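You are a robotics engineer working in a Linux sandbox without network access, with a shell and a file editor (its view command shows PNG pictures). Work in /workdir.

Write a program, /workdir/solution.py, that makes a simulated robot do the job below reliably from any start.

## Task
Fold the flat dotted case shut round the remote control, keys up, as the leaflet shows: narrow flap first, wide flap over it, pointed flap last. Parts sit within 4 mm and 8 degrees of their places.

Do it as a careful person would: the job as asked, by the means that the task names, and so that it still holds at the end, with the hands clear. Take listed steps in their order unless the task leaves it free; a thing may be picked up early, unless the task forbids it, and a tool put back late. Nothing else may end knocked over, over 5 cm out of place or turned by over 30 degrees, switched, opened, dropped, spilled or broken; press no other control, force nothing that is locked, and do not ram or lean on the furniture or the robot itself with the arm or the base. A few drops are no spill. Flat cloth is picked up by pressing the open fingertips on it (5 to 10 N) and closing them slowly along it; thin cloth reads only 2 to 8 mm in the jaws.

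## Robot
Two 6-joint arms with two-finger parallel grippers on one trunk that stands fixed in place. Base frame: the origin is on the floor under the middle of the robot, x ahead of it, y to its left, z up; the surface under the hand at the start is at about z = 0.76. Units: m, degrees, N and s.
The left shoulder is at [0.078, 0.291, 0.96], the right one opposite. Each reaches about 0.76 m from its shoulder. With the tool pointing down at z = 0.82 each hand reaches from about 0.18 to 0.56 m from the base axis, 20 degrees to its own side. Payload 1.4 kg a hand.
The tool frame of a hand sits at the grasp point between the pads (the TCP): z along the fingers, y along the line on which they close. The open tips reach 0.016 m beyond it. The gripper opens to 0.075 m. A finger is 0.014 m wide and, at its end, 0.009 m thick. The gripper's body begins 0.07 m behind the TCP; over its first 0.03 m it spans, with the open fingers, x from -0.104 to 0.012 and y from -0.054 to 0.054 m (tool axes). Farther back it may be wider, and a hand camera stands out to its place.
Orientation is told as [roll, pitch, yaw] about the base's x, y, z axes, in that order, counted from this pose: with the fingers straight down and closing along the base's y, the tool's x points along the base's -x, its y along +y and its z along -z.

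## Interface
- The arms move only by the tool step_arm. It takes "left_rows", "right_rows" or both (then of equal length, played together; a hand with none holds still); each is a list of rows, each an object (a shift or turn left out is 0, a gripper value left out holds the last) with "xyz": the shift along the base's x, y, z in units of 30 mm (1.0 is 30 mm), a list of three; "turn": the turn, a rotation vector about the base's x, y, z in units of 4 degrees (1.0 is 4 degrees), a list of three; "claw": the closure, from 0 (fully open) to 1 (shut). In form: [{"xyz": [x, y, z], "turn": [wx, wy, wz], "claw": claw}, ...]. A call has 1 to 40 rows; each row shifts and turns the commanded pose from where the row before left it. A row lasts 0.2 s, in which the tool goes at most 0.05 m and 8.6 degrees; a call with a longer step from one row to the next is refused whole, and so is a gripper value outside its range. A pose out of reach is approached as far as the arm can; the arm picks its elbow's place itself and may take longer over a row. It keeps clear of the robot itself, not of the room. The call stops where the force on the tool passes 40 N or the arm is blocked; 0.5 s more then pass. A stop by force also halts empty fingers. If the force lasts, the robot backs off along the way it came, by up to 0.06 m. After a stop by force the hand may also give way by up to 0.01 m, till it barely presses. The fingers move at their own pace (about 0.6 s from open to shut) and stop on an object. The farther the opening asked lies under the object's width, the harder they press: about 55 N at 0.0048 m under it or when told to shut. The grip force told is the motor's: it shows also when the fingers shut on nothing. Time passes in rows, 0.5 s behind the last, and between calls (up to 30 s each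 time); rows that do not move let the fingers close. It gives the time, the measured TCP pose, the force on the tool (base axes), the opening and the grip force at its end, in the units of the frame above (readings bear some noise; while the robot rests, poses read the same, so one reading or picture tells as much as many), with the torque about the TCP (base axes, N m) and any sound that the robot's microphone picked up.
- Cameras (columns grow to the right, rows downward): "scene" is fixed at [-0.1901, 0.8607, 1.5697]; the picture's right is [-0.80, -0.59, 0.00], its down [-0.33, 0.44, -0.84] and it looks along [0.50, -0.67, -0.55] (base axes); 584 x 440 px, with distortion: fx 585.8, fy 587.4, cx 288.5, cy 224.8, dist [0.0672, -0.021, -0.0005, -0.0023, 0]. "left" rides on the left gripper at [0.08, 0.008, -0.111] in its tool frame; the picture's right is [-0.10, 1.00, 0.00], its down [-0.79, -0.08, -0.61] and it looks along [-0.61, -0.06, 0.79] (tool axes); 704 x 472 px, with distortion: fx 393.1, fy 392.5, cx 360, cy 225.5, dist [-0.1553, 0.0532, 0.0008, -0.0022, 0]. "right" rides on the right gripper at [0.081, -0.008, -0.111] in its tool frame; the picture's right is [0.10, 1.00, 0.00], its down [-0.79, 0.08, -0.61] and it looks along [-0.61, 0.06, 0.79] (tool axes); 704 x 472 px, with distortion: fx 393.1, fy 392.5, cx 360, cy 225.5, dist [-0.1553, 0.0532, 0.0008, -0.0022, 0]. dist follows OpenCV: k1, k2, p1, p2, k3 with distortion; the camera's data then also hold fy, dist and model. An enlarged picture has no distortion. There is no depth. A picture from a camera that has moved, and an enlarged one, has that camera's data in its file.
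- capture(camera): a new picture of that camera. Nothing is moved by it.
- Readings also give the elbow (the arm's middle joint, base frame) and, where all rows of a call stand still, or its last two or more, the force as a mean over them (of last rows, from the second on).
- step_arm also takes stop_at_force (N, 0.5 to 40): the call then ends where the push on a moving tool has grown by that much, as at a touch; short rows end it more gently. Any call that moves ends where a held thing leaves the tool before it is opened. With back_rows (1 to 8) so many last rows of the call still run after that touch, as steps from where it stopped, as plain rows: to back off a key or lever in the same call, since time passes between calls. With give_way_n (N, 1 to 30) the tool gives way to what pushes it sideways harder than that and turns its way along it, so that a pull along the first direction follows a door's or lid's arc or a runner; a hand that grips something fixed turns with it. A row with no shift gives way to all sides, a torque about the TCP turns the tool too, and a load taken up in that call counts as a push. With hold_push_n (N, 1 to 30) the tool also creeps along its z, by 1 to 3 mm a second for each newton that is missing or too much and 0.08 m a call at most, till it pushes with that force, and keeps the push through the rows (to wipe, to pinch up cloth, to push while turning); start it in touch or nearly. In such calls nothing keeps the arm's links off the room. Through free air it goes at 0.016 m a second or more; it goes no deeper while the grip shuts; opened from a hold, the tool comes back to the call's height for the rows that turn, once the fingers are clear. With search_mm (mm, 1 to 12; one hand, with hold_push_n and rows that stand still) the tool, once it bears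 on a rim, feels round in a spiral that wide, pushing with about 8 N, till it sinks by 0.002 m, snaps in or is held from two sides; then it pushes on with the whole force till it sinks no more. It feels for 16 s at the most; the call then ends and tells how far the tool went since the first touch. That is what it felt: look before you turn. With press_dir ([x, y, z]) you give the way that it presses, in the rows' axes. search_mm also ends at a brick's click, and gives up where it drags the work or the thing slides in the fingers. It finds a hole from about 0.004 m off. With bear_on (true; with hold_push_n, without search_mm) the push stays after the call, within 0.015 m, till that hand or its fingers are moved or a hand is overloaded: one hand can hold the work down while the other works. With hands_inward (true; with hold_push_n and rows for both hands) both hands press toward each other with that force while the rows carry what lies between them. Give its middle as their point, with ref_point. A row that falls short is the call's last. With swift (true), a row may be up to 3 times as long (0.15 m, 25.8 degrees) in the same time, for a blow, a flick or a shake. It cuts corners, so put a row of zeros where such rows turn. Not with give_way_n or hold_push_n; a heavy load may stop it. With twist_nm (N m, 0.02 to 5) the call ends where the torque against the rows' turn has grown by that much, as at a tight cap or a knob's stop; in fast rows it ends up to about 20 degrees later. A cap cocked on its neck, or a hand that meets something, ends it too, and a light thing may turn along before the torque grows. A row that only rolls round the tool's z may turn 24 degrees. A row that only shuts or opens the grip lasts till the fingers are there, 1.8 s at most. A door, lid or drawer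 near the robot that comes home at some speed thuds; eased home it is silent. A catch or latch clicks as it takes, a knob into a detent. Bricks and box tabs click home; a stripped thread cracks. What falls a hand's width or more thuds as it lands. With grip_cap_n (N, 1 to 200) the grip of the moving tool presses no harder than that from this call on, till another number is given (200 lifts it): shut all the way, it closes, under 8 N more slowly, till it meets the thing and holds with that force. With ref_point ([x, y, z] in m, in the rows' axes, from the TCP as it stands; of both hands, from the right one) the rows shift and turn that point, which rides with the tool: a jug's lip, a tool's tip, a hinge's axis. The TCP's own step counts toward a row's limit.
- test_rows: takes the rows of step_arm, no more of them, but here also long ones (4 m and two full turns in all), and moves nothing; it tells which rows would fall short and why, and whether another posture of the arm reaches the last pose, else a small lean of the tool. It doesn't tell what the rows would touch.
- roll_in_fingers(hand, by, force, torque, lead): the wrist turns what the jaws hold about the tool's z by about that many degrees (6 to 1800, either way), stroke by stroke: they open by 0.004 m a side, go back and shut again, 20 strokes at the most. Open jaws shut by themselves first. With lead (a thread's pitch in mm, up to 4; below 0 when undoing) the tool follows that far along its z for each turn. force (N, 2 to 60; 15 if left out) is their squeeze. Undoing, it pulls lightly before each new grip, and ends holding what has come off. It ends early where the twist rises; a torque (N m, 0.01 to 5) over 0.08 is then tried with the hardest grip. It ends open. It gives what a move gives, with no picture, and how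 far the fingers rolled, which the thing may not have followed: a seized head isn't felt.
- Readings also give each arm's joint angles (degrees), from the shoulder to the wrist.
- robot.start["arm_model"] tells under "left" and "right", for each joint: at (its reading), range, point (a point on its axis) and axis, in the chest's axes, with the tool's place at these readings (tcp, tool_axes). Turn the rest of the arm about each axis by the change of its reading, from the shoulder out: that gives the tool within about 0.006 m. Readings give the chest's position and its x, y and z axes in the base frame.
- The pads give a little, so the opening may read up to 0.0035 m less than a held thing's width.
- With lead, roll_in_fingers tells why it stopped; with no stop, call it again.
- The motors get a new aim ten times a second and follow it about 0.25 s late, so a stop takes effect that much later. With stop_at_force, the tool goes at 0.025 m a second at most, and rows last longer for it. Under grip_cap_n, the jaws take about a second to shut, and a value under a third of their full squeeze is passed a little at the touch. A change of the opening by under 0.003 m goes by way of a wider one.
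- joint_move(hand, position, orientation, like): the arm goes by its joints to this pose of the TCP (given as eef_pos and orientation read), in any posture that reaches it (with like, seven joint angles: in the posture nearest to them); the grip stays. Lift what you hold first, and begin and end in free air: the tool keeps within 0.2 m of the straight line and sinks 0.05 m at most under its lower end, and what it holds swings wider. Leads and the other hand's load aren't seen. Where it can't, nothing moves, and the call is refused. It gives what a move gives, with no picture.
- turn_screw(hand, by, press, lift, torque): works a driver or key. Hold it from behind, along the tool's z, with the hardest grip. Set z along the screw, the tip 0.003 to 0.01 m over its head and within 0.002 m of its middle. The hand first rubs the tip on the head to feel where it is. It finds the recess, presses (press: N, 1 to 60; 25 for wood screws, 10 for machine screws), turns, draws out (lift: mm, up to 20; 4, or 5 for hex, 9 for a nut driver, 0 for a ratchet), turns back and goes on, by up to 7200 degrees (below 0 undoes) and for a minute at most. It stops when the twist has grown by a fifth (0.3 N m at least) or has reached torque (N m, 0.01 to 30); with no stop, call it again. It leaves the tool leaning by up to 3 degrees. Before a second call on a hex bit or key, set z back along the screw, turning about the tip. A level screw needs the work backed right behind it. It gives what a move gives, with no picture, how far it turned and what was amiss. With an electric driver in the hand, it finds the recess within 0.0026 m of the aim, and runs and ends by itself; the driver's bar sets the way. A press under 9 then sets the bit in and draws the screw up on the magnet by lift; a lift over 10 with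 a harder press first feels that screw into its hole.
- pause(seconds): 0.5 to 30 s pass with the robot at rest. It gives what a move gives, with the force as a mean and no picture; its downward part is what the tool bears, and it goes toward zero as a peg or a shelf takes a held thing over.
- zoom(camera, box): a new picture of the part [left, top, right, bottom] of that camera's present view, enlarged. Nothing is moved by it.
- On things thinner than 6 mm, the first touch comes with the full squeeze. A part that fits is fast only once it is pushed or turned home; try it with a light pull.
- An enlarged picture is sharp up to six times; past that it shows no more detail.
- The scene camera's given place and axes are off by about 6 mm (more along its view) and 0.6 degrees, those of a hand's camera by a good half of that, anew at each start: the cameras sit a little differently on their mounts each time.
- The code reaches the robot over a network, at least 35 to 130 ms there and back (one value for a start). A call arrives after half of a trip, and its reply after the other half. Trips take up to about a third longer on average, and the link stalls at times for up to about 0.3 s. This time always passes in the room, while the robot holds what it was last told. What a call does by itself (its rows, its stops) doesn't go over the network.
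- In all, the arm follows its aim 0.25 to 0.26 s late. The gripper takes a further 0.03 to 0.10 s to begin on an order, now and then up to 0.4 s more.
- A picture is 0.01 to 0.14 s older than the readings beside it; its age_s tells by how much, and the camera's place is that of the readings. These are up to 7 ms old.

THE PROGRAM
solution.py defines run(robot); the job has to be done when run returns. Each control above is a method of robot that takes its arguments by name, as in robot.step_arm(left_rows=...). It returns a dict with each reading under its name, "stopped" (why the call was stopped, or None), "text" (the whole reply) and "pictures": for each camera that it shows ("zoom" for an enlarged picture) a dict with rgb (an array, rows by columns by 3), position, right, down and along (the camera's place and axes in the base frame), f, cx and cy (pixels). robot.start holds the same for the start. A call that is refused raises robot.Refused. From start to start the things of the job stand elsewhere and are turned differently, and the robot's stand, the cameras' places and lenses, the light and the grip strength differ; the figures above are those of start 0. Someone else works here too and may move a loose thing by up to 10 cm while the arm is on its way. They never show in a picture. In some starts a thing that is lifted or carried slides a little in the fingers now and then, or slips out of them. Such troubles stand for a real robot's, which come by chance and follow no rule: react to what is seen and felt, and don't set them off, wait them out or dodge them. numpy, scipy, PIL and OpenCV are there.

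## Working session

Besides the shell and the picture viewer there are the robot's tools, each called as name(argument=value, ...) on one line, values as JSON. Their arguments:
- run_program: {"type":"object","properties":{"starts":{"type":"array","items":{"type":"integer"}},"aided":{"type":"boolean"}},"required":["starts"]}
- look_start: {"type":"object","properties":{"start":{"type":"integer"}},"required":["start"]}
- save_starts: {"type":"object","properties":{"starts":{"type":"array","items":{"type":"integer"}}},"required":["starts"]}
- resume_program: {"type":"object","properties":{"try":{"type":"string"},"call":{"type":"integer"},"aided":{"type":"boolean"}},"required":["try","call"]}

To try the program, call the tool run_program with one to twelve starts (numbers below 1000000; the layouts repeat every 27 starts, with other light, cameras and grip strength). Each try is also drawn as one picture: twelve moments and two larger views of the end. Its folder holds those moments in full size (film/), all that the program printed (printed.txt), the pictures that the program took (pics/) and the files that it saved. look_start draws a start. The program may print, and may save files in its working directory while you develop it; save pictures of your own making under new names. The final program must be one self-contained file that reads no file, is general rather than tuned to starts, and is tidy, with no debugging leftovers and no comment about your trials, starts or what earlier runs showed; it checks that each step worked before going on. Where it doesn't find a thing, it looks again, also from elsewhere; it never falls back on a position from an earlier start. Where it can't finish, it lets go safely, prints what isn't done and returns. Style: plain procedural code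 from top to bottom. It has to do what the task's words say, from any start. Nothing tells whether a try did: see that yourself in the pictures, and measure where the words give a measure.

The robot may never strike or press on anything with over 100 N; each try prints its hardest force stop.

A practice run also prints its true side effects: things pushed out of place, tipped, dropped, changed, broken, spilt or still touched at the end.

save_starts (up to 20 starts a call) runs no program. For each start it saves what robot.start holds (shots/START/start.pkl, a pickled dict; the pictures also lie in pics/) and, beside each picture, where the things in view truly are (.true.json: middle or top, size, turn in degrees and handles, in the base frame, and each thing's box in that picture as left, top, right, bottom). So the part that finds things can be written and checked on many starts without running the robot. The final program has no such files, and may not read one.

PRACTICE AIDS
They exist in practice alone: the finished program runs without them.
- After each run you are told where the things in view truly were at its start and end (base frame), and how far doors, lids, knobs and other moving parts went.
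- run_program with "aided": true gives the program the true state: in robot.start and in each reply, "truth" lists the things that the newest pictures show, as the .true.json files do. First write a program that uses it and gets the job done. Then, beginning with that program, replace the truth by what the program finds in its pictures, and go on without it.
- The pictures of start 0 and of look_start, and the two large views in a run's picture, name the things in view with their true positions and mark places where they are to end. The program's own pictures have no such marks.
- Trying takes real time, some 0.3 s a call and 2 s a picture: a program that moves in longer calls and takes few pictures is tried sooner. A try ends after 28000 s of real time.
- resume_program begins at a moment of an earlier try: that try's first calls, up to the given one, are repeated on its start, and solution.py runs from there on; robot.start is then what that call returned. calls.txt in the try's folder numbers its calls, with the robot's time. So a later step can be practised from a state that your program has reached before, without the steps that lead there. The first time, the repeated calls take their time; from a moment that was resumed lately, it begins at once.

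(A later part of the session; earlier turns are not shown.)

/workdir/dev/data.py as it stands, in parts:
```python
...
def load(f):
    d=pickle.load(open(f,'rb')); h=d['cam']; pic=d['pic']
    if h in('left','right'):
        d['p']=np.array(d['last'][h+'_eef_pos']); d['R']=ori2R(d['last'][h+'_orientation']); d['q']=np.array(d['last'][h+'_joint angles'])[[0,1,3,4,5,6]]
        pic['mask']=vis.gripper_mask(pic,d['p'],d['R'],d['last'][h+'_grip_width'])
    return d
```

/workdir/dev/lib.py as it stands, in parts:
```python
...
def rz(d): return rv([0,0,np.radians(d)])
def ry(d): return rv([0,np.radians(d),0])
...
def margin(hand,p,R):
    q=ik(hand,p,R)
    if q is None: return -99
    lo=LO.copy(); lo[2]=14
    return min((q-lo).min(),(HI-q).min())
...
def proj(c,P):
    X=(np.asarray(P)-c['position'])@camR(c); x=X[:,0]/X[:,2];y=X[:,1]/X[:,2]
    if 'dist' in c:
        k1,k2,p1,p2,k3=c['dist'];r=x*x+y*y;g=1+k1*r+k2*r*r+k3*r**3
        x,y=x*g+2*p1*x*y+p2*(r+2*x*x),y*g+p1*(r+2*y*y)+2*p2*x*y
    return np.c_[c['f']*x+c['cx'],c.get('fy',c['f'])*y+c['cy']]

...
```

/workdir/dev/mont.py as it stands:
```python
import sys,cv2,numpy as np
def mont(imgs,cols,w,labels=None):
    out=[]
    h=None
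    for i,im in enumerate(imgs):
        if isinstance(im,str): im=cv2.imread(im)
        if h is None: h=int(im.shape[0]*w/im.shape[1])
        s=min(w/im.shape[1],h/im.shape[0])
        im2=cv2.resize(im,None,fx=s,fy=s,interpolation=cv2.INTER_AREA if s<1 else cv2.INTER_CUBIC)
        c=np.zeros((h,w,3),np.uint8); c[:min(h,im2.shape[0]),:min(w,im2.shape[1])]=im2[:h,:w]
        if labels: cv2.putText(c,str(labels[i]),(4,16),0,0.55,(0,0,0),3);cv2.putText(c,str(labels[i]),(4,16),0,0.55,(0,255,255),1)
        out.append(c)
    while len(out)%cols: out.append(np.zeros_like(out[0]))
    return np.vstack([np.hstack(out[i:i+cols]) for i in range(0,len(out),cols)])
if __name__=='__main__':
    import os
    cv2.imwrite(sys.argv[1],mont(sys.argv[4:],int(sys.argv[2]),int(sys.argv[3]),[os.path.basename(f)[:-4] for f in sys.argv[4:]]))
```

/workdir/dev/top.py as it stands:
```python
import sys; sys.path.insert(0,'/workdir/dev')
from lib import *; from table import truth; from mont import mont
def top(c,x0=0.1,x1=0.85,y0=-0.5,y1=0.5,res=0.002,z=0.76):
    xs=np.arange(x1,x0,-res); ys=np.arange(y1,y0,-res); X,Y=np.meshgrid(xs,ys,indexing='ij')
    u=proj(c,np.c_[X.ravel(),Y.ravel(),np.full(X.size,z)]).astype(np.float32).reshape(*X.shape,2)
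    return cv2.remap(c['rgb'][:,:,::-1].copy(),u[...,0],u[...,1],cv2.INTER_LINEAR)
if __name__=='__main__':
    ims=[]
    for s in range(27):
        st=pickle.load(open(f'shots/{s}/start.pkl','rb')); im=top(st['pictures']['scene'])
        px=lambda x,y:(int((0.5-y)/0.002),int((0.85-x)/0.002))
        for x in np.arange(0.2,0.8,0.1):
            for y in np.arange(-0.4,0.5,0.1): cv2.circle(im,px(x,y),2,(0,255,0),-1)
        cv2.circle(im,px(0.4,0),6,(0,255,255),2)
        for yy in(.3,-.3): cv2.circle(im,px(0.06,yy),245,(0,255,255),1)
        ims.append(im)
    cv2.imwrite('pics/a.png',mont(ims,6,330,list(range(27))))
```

run_program(starts=[19,13], aided=true)

```text
start 19: the program ran to its end; ended at 200 s after 148 calls; force stops 0; side effects: none; picture: runs/013_start19/film.png
truly, at the start (base frame, m): red dotted remote case middle [0.456, 0.033, 0.762], turned -161.0 degrees; remote control middle [0.438, -0.217, 0.769], turned -59.0 degrees; needle bar middle [0.323, -0.521, 0.955], slid to 0.0 (shut -0.001, open 0.028); foot pressure screw middle [0.335, -0.532, 1.018], turned to 120.0 degrees (shut 0.0, open 240.0); red dotted remote cover middle [0.361, -0.501, 0.831]; remote case pointed flap middle [0.319, -0.015, 0.78], turned to 14.0 degrees (shut 90.0, open 0.0); remote case wide flap middle [0.482, -0.041, 0.78], turned to 13.9 degrees (shut 90.0, open 0.0); remote case head end middle [0.354, -0.003, 0.765], turned to 13.5 degrees (shut 90.0, open 0.0); remote case wide side middle [0.469, -0.005, 0.765], turned to 12.7 degrees (shut 90.0, open 0.0); yellow striped lining middle [0.096, -0.37, 0.78]; pressing board middle [0.095, -0.364, 0.768], turned -135.0 degrees; remote case narrow side middle [0.443, 0.069, 0.764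], turned to 13.1 degrees (shut 90.0, open 0.0); finished green remote cover middle [0.715, -0.341, 0.765]; remote case narrow flap middle [0.433, 0.098, 0.777], turned to 13.9 degrees (shut 90.0, open 0.0); sewing machine middle [0.223, -0.644, 0.913], turned to -0.0 degrees (shut 0.0, open 48.0); remote case short end middle [0.557, 0.068, 0.765], turned to 14.0 degrees (shut 90.0, open 0.0)
truly, at the end (base frame, m): red dotted remote case middle [0.456, 0.033, 0.762], turned -161.0 degrees; remote control middle [0.438, -0.217, 0.769], turned -59.0 degrees; needle bar middle [0.323, -0.521, 0.955], slid to 0.0 (shut -0.001, open 0.028); foot pressure screw middle [0.335, -0.532, 1.018], turned to 120.0 degrees (shut 0.0, open 240.0); presser foot middle [0.334, -0.531, 0.896], slid to 0.0022 (shut 0.0, open 0.011); red dotted remote cover middle [0.361, -0.501, 0.831]; sewing machine middle [0.223, -0.644, 0.913], turned to -0.0 degrees (shut 0.0, open 48.0); yellow striped lining middle [0.096, -0.37, 0.78]; pressing board middle [0.095, -0.364, 0.768], turned -135.0 degrees; stitch length lever middle [0.126, -0.65, 0.908], slid to 0.027 (shut 0.0, open 0.041); sewing machine base middle [0.233, -0.623, 0.792], turned -135.0 degrees; bed latch middle [0.088, -0.624, 0.83], turned to 0.0 degrees (shut 0.0, open 90.0); hand wheel middle [0.104, -0.745, 0.978], turned to 0.0 degrees (shut 0.0, open 360.0); accessory box lid middle [0.084, -0.761, 0.827], turned to -0.0 degrees (shut 0.0, open 125.0); remote case narrow flap middle [0.433, 0.098, 0.777], turned to 13.9 degrees (shut 90.0, open 0.0)
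truly, parts that move: needle bar slides from -1 (shut) to 28 (open) mm: 0 at the start, 0 to 0 on the way, 0 at the end; foot pressure screw turns from 0 (shut) to 240 (open) degrees: 120 at the start, 120 to 120 on the way, 120 at the end; remote case pointed flap turns from 90 (shut) to 0 (open) degrees: 14 at the start, 14 to 14 on the way, 14 at the end; remote case wide flap turns from 90 (shut) to 0 (open) degrees: 13.9 at the start, 13.9 to 13.9 on the way, 13.9 at the end; remote case head end turns from 90 (shut) to 0 (open) degrees: 13.5 at the start, 13.5 to 13.5 on the way, 13.5 at the end; remote case wide side turns from 90 (shut) to 0 (open) degrees: 12.7 at the start, 12.7 to 12.7 on the way, 12.7 at the end; remote case narrow side turns from 90 (shut) to 0 (open) degrees: 13.1 at the start, 13.1 to 13.1 on the way, 13.1 at the end; remote case narrow flap turns from 90 (shut) to 0 (open) degrees: 13.9 at the start, 13.9 to 13.9 on the way, 13.9 at the end

start 13: the program ran to its end; ended at 195 s after 148 calls; force stops 0; side effects: none; picture: runs/013_start13/film.png
truly, at the start (base frame, m): red dotted remote case middle [0.455, 0.019, 0.762], turned -155.0 degrees; remote control middle [0.482, -0.3, 0.769], turned 119.0 degrees; remote case pointed flap middle [0.323, -0.042, 0.78], turned to 14.0 degrees (shut 90.0, open 0.0); remote case head end middle [0.357, -0.026, 0.765], turned to 13.5 degrees (shut 90.0, open 0.0); remote case wide flap middle [0.488, -0.052, 0.78], turned to 13.9 degrees (shut 90.0, open 0.0); remote case wide side middle [0.472, -0.018, 0.765], turned to 12.7 degrees (shut 90.0, open 0.0); remote case narrow side middle [0.439, 0.054, 0.764], turned to 13.1 degrees (shut 90.0, open 0.0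); yellow striped lining middle [0.135, -0.402, 0.78]; pressing board middle [0.135, -0.397, 0.768], turned -134.0 degrees; remote case narrow flap middle [0.426, 0.082, 0.777], turned to 13.9 degrees (shut 90.0, open 0.0); red dotted remote cover middle [0.396, -0.536, 0.831]; presser foot middle [0.369, -0.567, 0.896], slid to 0.0022 (shut 0.0, open 0.011); remote case short end middle [0.552, 0.064, 0.765], turned to 14.0 degrees (shut 90.0, open 0.0)
truly, at the end (base frame, m): red dotted remote case middle [0.455, 0.019, 0.762], turned -155.0 degrees; remote control middle [0.482, -0.3, 0.769], turned 119.0 degrees; needle bar middle [0.359, -0.556, 0.955], slid to 0.0 (shut -0.001, open 0.028); foot pressure screw middle [0.371, -0.568, 1.018], turned to 120.0 degrees (shut 0.0, open 240.0); presser foot middle [0.369, -0.567, 0.896], slid to 0.0022 (shut 0.0, open 0.011); yellow striped lining middle [0.135, -0.402, 0.78]; red dotted remote cover middle [0.396, -0.536, 0.831]; pressing board middle [0.135, -0.397, 0.768], turned -134.0 degrees; sewing machine middle [0.259, -0.679, 0.913], turned to -0.0 degrees (shut 0.0, open 48.0); bed latch middle [0.124, -0.659, 0.83], turned to 0.0 degrees (shut 0.0, open 90.0); sewing machine base middle [0.268, -0.658, 0.792], turned -135.0 degrees; bobbin winder middle [0.152, -0.741, 1.026], slid to -0.0 (shut 0.0, open 0.006); winder spindle shaft middle [0.156, -0.763, 1.036], turned to -0.0 degrees (shut 0.0, open 360.0); hand wheel middle [0.139, -0.78, 0.978], turned to 0.0 degrees (shut 0.0, open 360.0); remote case pointed flap middle [0.323, -0.042, 0.78], turned to 14.0 degrees (shut 90.0, open 0.0); remote case narrow flap middle [0.426, 0.082, 0.777], turned to 13.9 degrees (shut 90.0, open 0.0)
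truly, parts that move: remote case pointed flap turns from 90 (shut) to 0 (open) degrees: 14 at the start, 14 to 14 on the way, 14 at the end; remote case head end turns from 90 (shut) to 0 (open) degrees: 13.5 at the start, 13.5 to 13.5 on the way, 13.5 at the end; remote case wide flap turns from 90 (shut) to 0 (open) degrees: 13.9 at the start, 13.9 to 13.9 on the way, 13.9 at the end; remote case wide side turns from 90 (shut) to 0 (open) degrees: 12.7 at the start, 12.7 to 12.7 on the way, 12.7 at the end; remote case narrow side turns from 90 (shut) to 0 (open) degrees: 13.1 at the start, 13.1 to 13.1 on the way, 13.1 at the end; remote case narrow flap turns from 90 (shut) to 0 (open) degrees: 13.9 at the start, 13.9 to 13.9 on the way, 13.9 at the end; presser foot slides from 0 (shut) to 11 (open) mm: 2.2 at the start, 2.2 to 2.2 on the way, 2.2 at the end; remote case short end turns from 90 (shut) to 0 (open) degrees: 14 at the start, 14 to 14 on the way, 14 at the end
```

```bash
cd /workdir && cat > dev/t7.py <<'E'
from data import *
np.set_printoptions(precision=2,suppress=True,linewidth=200)
for run in['19','13']:
  D=pickle.load(open(f'runs/013_start{run}/D.pkl','rb'))
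  if run=='19':
    for a,b in list(zip(D[:-1],D[1:]))[:24]:
      print(b[0][0],b[1],b[2],'dcmd',b[3]-a[3],'err',b[4]-b[3],(b[6]-b[5])*1000)
  for h in['left','right']:
    E=np.array([d[4]-d[3] for d in D if d[0]==h]); print(run,h,np.percentile(E,[2,25,50,75,98],axis=0))
E
python3 dev/t7.py
```

```text
l 0 1 dcmd [-0.92  2.17  4.24 -6.39 -0.02 -0.92] err [ 0.08 -0.67 -0.32  0.25 -0.07  0.2 ] [ 1.   -1.88  5.3 ]
l 0 2 dcmd [-1.15  1.47 -5.27  3.82 -0.02 -1.15] err [ 0.06 -0.76  0.65 -0.26 -0.05  0.17] [-1.38  0.28  2.21]
l 0 3 dcmd [ 0.91  1.18 -3.08  1.89  0.02  0.91] err [-0.45 -0.8   0.71 -0.27 -0.05 -0.44] [0.83 3.28 2.26]
l 0 4 dcmd [ 1.9  -4.21  9.11 -4.93  0.03  1.9 ] err [-0.5   0.71 -0.35  0.25 -0.17 -0.6 ] [ 1.7   2.48 -2.94]
l 0 5 dcmd [-2.06 -1.21  1.15  0.09 -0.04 -2.06] err [ 0.05  0.74 -0.19  0.14 -0.08  0.25] [-1.13 -0.01 -3.62]
l 0 6 dcmd [-0.13  1.49 -5.31  3.82 -0.   -0.13] err [ 0.01 -0.57  0.12  0.   -0.1   0.22] [-0.22 -0.44  3.01]
l 0 7 dcmd [ 0.23  1.14 -0.5  -0.65  0.    0.23] err [-0.11 -0.55  0.39  0.35 -0.1  -0.01] [-1.94  2.08  2.08]
l 0 8 dcmd [ 0.01 -1.34  1.65 -0.31  0.    0.01] err [-0.11  0.74 -0.76  0.57 -0.07 -0.01] [ 0.78  0.05 -1.43]
l 0 9 dcmd [ 0.34  0.17 -0.76  0.59  0.01  0.34] err [-0.24  0.62  0.01  0.06 -0.09 -0.34] [-0.06  1.92 -3.81]
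l 0 10 dcmd [-0.62  0.75  0.22 -0.96 -0.01 -0.62] err [ 0.14 -0.04 -0.31  0.53 -0.1   0.24] [-1.24 -0.73  1.58]
l 0 11 dcmd [0. 0. 0. 0. 0. 0.] err [ 0.13 -0.09 -0.24  0.46 -0.02  0.23] [-1.04 -0.53  1.68]
l 1 0 dcmd [  7.27  11.05 -17.72   2.17  -6.28 -12.76] err [-0.22 -0.56  0.21  0.09  0.41  0.37] [1.38 2.52 3.3 ]
l 1 1 dcmd [ 0.34  0.05 -2.41  2.31  0.03  0.34] err [-0.27 -0.55  0.37 -0.18  0.36  0.04] [1.99 2.45 2.56]
l 1 2 dcmd [ 1.56  1.72 -5.79  3.88  0.15  1.56] err [-0.3  -0.71  0.41 -0.12  0.17 -0.38] [2.06 2.32 3.61]
l 1 3 dcmd [-1.99 -4.13 12.87 -8.5  -0.19 -1.99] err [ 0.18  1.   -0.55  0.5   0.36  0.43] [-1.25  0.55 -4.76]
l 1 4 dcmd [ 1.66  5.24 -8.03  2.6   0.16  1.67] err [-0.26 -0.55  0.17  0.02  0.25 -0.35] [2.29 1.88 3.54]
l 1 5 dcmd [-2.56 -5.74  2.56  3.5  -0.25 -2.56] err [ 0.26  1.17 -0.72  0.05  0.46  0.46] [ 0.47 -1.62 -5.36]
l 1 6 dcmd [ 2.78  1.04  2.63 -4.01  0.27  2.79] err [-0.26  0.21 -0.9   0.68  0.23 -0.29] [3.01 0.84 2.44]
l 1 7 dcmd [-0.44 -0.69 -0.36  1.11 -0.04 -0.44] err [-0.06  0.84 -0.53  0.21  0.18  0.04] [ 1.02  0.37 -3.78]
l 1 8 dcmd [ 0.63  0.28 -0.11 -0.25  0.06  0.63] err [-0.3   0.63 -0.49  0.42  0.14 -0.3 ] [ 1.93  2.11 -2.41]
l 1 9 dcmd [-0.92 -0.15  1.15 -0.89 -0.09 -0.92] err [ 0.25  0.79 -0.75  0.59  0.22  0.33] [-1.06 -0.88 -2.4 ]
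l 1 10 dcmd [ 0.29 -0.45  0.26  0.16  0.03  0.29] err [ 0.03  1.25 -0.89  0.57  0.23  0.08] [ 0.33  0.28 -5.18]
l 1 11 dcmd [0. 0. 0. 0. 0. 0.] err [ 0.08  1.26 -0.87  0.54  0.23  0.14] [ 0.03 -0.02 -5.28]
l 2 0 dcmd [-12.7  -10.45  14.24 -15.88  13.41  69.97] err [ 0.16  0.86 -0.39  0.28 -0.46 -0.5 ] [-1.53 -1.57 -4.45]
19 left [[-0.42 -0.78 -0.91 -0.25 -0.4  -0.47]
 [-0.24 -0.57 -0.63  0.02 -0.1  -0.09]
 [-0.04  0.02 -0.23  0.25  0.02  0.12]
 [ 0.14  0.73  0.17  0.55  0.16  0.36]
 [ 0.28  1.22  0.64  0.78  0.42  0.6 ]]
19 right [[-0.4  -1.03 -0.78 -0.77 -0.36 -0.57]
 [-0.21 -0.6  -0.39 -0.3  -0.21 -0.38]
 [-0.05 -0.11  0.02 -0.06 -0.06 -0.18]
 [ 0.07  0.5   0.39  0.31  0.08 -0.01]
 [ 0.25  0.93  0.81  0.85  0.36  0.19]]
13 left [[-0.28 -0.75 -1.03 -0.16 -0.48 -0.39]
 [-0.18 -0.52 -0.71  0.22 -0.09 -0.18]
 [ 0.01  0.07 -0.36  0.41  0.07  0.12]
 [ 0.13  0.74  0.08  0.63  0.16  0.26]
 [ 0.26  1.08  0.47  1.06  0.34  0.53]]
13 right [[-0.51 -1.06 -0.83 -0.26 -0.63 -0.6 ]
 [-0.36 -0.67 -0.55  0.01 -0.39 -0.34]
 [-0.15 -0.27 -0.26  0.22 -0.25 -0.2 ]
 [ 0.03  0.63  0.33  0.62  0.03  0.03]
 [ 0.16  1.05  0.59  0.84  0.4   0.22]]
```

```bash
cd /workdir
python3 dev/top.py; python3 dev/t3.py
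```

```text
0.0005723082036047699 0.002582214018306994
16 left [-0.1 -0.1  1.  -1.   0.3 -0.6] [-4.  -1.6  3.5] [-0.2 -0.5  0.1]  res [0.69 0.92 0.55 0.12 0.16 0.12]
16 left [-0.1  0.1  0.6 -0.8  0.3 -0.7] [-3.8 -1.4  4.2] [-0.2 -0.6  0.1] [-0.01  0.02  0.59 -0.93  0.  ] res [0.58 0.73 0.5  0.11 0.11 0.13]
16 right [ 0.1 -0.5  1.2 -2.1 -0.   2.5] [ 3.4  1.2 -9.1] [ 0.5 -0.4  0. ]  res [0.59 0.92 1.32 0.22 0.15 0.18]
16 right [ 0.1 -3.   1.9 -2.2 -0.1  2.4] [ 2.6  0.8 -5.4] [ 0.3 -0.1  0.1] [0.16 0.03 0.33 1.42 0.  ] res [0.55 0.71 0.4  0.13 0.19 0.16]
20 left [ 0.7 -0.2  0.6 -0.9  1.2 -1.6] [ 1.7  3.  -6.8] [-0.2 -0.2 -0. ]  res [0.67 0.78 0.41 0.1  0.19 0.13]
20 left [ 0.7 -0.6  0.4 -0.4  1.2 -1.6] [ 1.8  3.2 -4.2] [-0.3 -0.2 -0. ] [ 0.02 -0.04  1.02  0.32  0.  ] res [0.5  0.7  0.38 0.11 0.15 0.13]
20 right [-1.4  0.6 -0.3  2.6 -0.3  0.6] [ 2.2 -1.2 -1.5] [0.2 0.  0. ]  res [0.8  0.94 0.53 0.24 0.14 0.14]
20 right [-1.4  0.8 -0.9  2.7 -0.2  0.6] [ 2.5 -1.2 -0.9] [ 0.1 -0.1  0. ] [-0.01  0.07  0.48  0.01  0.  ] res [0.74 0.88 0.49 0.25 0.13 0.15]
44 left [-2.3  2.7 -2.4  4.9 -0.1  2.3] [-2.9  1.4  1.8] [ 0.5  0.5 -0.1]  res [1.71 2.87 2.36 0.33 0.3  0.14]
44 left [-2.2  6.  -3.2  5.8  0.   2.2] [-2.   2.2  3. ] [ 0.3  0.2 -0.1] [-0.29 -0.14  1.27 -2.98  0.  ] res [0.83 1.92 0.81 0.49 0.23 0.16]
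44 right [-0.3  0.7 -0.3  1.7  1.7 -0.4] [-0.9 -0.9 -2.6] [-0.   0.2  0. ]  res [1.02 0.86 0.77 0.23 0.2  0.13]
44 right [-0.3  1.3 -0.6  2.   1.8 -0.4] [-0.4 -0.7 -2.2] [-0. -0.  0.] [-0.04 -0.06  0.68  0.06  0.  ] res [0.84 0.9  0.49 0.29 0.14 0.14]
```

View /workdir/pics/a.png

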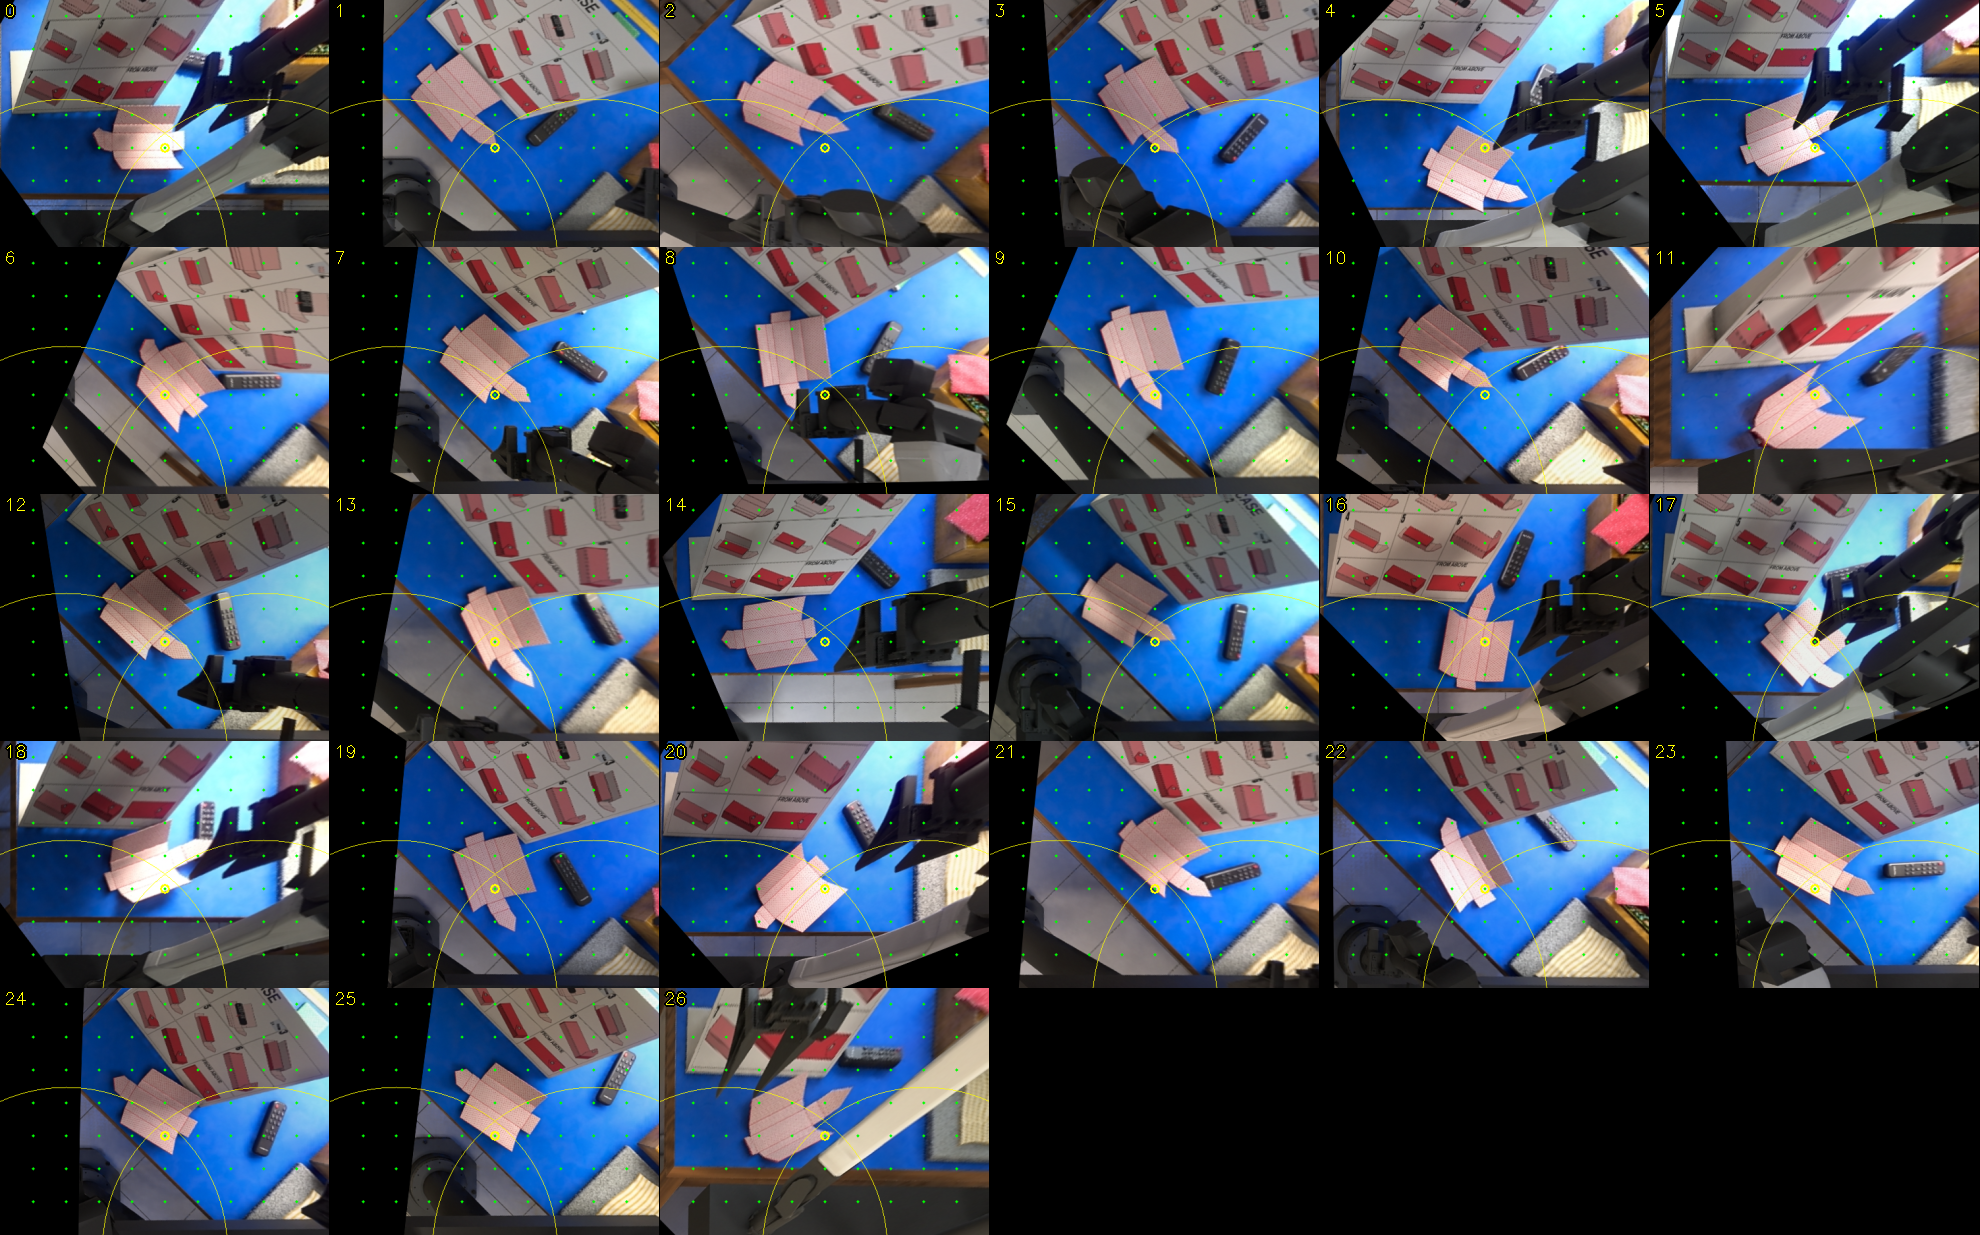

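```bash
cd /workdir && cat > dev/t8.py <<'E'
from data import *
Z=np.array([0,0,1.])
def tool(n,al,f,g):
    a=np.radians(al); z=-(np.cos(a)*n+np.sin(a)*Z); x=f*np.cross(Z,n); R=np.c_[x,np.cross(z,x),z]; return R@ry(g)
BODY=np.array([(x,y,z) for x in(-.104,.012) for y in(-.054,.054) for z in(-.07,-.1)]+[(x,y,z) for x in(.065,.1) for y in(-.03,.03) for z in(-.095,-.13)])
def ok(h,p,R):
    B=p+BODY@R.T
    return min(margin(h,p,R),(B[:,2].min()-0.76)*1000+5,(B[:,0].min()-0.17)*1000)
def fold(C,n,h0,a,b,top=135):
    best=(-99,)
    for h in('left','right'):
        for f in(1,-1):
            for g in(-20,-10,0,10,20):
                m=ok(h,C+n*(h0+a+b+.005)+Z*.02,tool(n,55,f,g))
                if b and m>best[0]: m=min(m,ok(h,C+n*(h0-b*.7)+Z*(a+b*.7),tool(n,top,f,g)),ok(h,C+n*(h0-b*.7-.03)+Z*(a+b*.7+.03),tool(n,top,f,g)))
                if m>best[0]: best=(m,h[0],f,g)
    return best
for x,y in[(.34,-.04),(.37,-.04),(.40,-.04),(.43,-.04),(.40,0.02),(.40,-.1)]:
    print(x,y)
    for yaw in range(-180,180,20):
        C=np.array([x,y,.76]); u=rz(yaw)[:,0]; v=rz(yaw)[:,1]
        F=[fold(C,-v,.027,.0234,.044),fold(C,v,.027,.0273,.055),fold(C,u,.093,.031,.062),fold(C,-u,.093,.028,0)]
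        print('  ',yaw,f'{min(f[0] for f in F):4.0f}',' '.join(f'{f[0]:3.0f}{f[1] if len(f)>1 else "-"}' for f in F),end=' |' if yaw%60 else '\n')
    print()
print({tuple(pickle.load(open(f'shots/{s}/start.pkl','rb'))['chest position']) for s in range(40)})
E
python3 dev/t8.py
```

```text
0.34 -0.04
   -180  -99 -10r -29r -99- -99-
   -160  -99  -8r  -3r -99- -13l |   -140  -96 -21r  -6r -96r  41l |   -120  -55 -50r  -7r -55r  49l
   -100  -34 -34r -19r -13r  51l |   -80  -41 -41l -27l  11r  36l |   -60  -50 -50l  -7l  20r   6l
   -40  -48 -48l -13l  19r -46l |   -20  -66 -24l -42l -21r -66l |   0  -99 -19r -12r -99- -58l
   20  -99  -0r -25r -99- -66l |   40  -46  -1r -28r  24l -46r |   60  -62  -1r -62r  18l   6r
   80  -46 -18r -46r -45l  36r |   100  -46 -26l -46l -26l  51r |   120  -66  -1l -62l -66r  46r
   140  -99  -8l -52l -99-  36r |   160  -99 -39l -26l -99-  -1r |
0.37 -0.04
   -180  -99 -13r -31r -93r -99-
   -160  -97  10r  10r -97l -14l |   -140  -91  -4r  17r -91l  32l |   -120  -44 -20r  14r -44r  45l
   -100  -28 -28r -15r -17r  51l |   -80  -99 -35l -99-  10r  50l |   -60  -52 -20l -52l  40r  19l
   -40  -45 -18l  14l -45r -16l |   -20  -99 -28l -45l -99- -36l |   0  -99 -28r -15r -99- -28l
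   20  -99  14r   5r -99- -36l |   40  -55  22r -14r -55l -16r |   60  -33  19r -33r  19l  19r
   80  -46 -13r -31r -46l  48r |   100  -99 -99- -38l -99-  49r |   120  -49  16l -33l -49r  45r
   140  -78  19l -28l -78r  28r |   160  -97 -42l -29l -97r  -4r |
0.4 -0.04
   -180  -99 -16r -33r -69r -99-
   -160  -99  17r  10r -68l -99- |   -140  -61  17r  40r -61l  13l |   -120  -38   4r -38r -31r  45l
   -100  -99 -23r -99- -36r  50l |   -80  -99 -99- -99-   9r  51l |   -60  -58 -58l -46l  40r  36l
   -40  -40  12l  24l -40r  14l |   -20  -99 -30l -47l -99-  -6r |   0  -99 -30r -99- -99-   2l
   20  -99  14r  10r -99-  -6l |   40  -50  40r   7r -50l  14r |   60  -36 -36r  -3r  19l  36r
   80  -99 -99- -26r -48l  51r |   100  -99 -99- -99- -99-  49r |   120  -55 -45l -55l -49r  45r
   140  -48  28l   2l -48r  18r |   160  -99 -44l -99- -67r  -8r |
0.43 -0.04
   -180  -99 -99- -35r -45r -99-
   -160  -99  12r   7r -56l -99- |   -140  -33  34r  31r -33l -28l |   -120  -99 -47r -33r -99-  45l
   -100  -99 -99- -99- -36r  49l |   -80  -99 -99- -99-   7r  51l |   -60  -54 -54l -42l  32r  44l
   -40  -36  22l  23l -36r  32l |   -20  -99 -99- -49l -99-  24r |   0  -99 -32r -99- -99-  32l
   20  -99  13r -48r -99-  24l |   40  -46  35r  30r -46l  28r |   60  -50 -32r -50r  16l  40r
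   80  -99 -99- -99- -49l  51r |   100  -99 -99- -99- -99-  49r |   120  -56 -40l -56l -51r  45r
   140  -30  28l   9l -30r -18r |   160  -99 -46l -99- -52r -99- |
0.4 0.02
   -180  -99 -27l -99- -69l -99-
   -160  -99 -33r -51r -67l -99- |   -140  -56  12r  30r -56l  19l |   -120  -45  -1r -44r -45l  45l
   -100  -99 -29r -99- -99-  49l |   -80  -99 -25l -99- -52r  51l |   -60  -40   4l -40l  26r  36l
   -40  -48  17l  40l -48r  14l |   -20  -99 -40l   0l -99-  -6r |   0  -99 -99- -29l -99-   2l
   20  -99 -48r -35r -99-  -6l |   40  -43  34r   2r -43l  14r |   60  -56 -43r -56r  37l  36r
   80  -99 -99- -99-   2l  51r |   100  -99 -99- -28l -30l  49r |   120  -39 -39l  -3l -38r  45r
   140  -61  40l   7l -61r  18r |   160  -99   6l -42l -67r -99- |
0.4 -0.1
   -180  -99   0r  -6r -63r -99-
   -160  -99  36r  27r -68l -99- |   -140  -61  14r  34r -61l -37l |   -120  -30   1r -30r -19r  45l
   -100  -99 -14r -99-  -1r  51l |   -80  -99 -99- -99-  26r  51l |   -60  -54 -54l -51l  31r  36l
   -40  -51 -51l -51l -31r  14l |   -20  -99 -13r -99- -99-  -6r |   0  -99  -1r -28r -99-   2l
   20  -99  31r  32r -99-  -6l |   40  -56  37r   7r -56l  14r |   60  -52   3r  -4r -52l  36r
   80  -99 -99- -17r -99-  51r |   100  -99 -99- -99- -30r  49r |   120  -52 -50l -52l -14r  45r
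   140  -53 -53l -52l -48r  13r |   160  -99 -99- -17r -67r  -7r |
{(0.0001, -0.0002, 0.96), (0.0001, 0.0002, 0.9599), (0.0003, -0.0, 0.9601), (0.0001, 0.0001, 0.96), (-0.0, -0.0001, 0.96), (0.0002, 0.0001, 0.9598), (0.0, -0.0, 0.9599), (-0.0001, -0.0002, 0.9601), (-0.0001, 0.0002, 0.96), (-0.0, 0.0001, 0.9601), (0.0001, 0.0001, 0.9599), (0.0001, -0.0001, 0.9602), (0.0001, 0.0, 0.96), (-0.0001, 0.0002, 0.9599), (-0.0002, -0.0001, 0.9598), (0.0, 0.0001, 0.96), (0.0002, -0.0001, 0.9599), (0.0, -0.0001, 0.9598), (-0.0001, 0.0001, 0.9599), (0.0001, 0.0, 0.9599), (-0.0001, -0.0, 0.9601), (-0.0001, 0.0001, 0.96), (0.0002, 0.0001, 0.96), (0.0, 0.0001, 0.9599), (0.0001, 0.0002, 0.96), (-0.0002, -0.0001, 0.9601), (0.0, -0.0001, 0.9601), (0.0001, -0.0001, 0.9599), (-0.0001, -0.0001, 0.9601), (0.0, -0.0, 0.96)}
```

```bash
cd /workdir && cat > dev/t9.py <<'E'
from data import *
ims=[]
for f in sorted(glob.glob('runs/012_start*/p*_*t.pkl')):
    d=load(f); r=d['truth'].get('remote control'); 
    if not r: continue
    u=proj(d['pic'],np.array([r['centre']]))[0]; z=(np.array(r['centre'])-d['pic']['position'])@d['pic']['along']
    if z>0.1 and 120<u[0]<584 and 70<u[1]<260:
        x,y=int(u[0]),max(int(u[1]),100); ims.append(d['pic']['rgb'][y-100:y+100,x-120:x+120,::-1])
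print(len(ims))
for s in range(40):
    st=pickle.load(open(f'shots/{s}/start.pkl','rb'))
    for t in json.load(open(f'shots/{s}/pics/000_right.true.json'))['things']:
        if t['name']=='remote control':
            b=t['box']; x,y=(b[0]+b[2])//2,(b[1]+b[3])//2
            if 120<x<584 and 50<y<240: y=max(y,100); ims.append(st['pictures']['right']['rgb'][y-100:y+100,x-120:x+120,::-1])
print(len(ims))
cv2.imwrite('pics/a.png',mont(ims[:20],5,380))
E
python3 dev/t9.py
```

```text
0Traceback (most recent call last):
  File "/workdir/dev/t9.py", line 14, in <module>
    b=t['box']; x,y=(b[0]+b[2])//2,(b[1]+b[3])//2
      ~^^^^^^^
KeyError: 'box'
```

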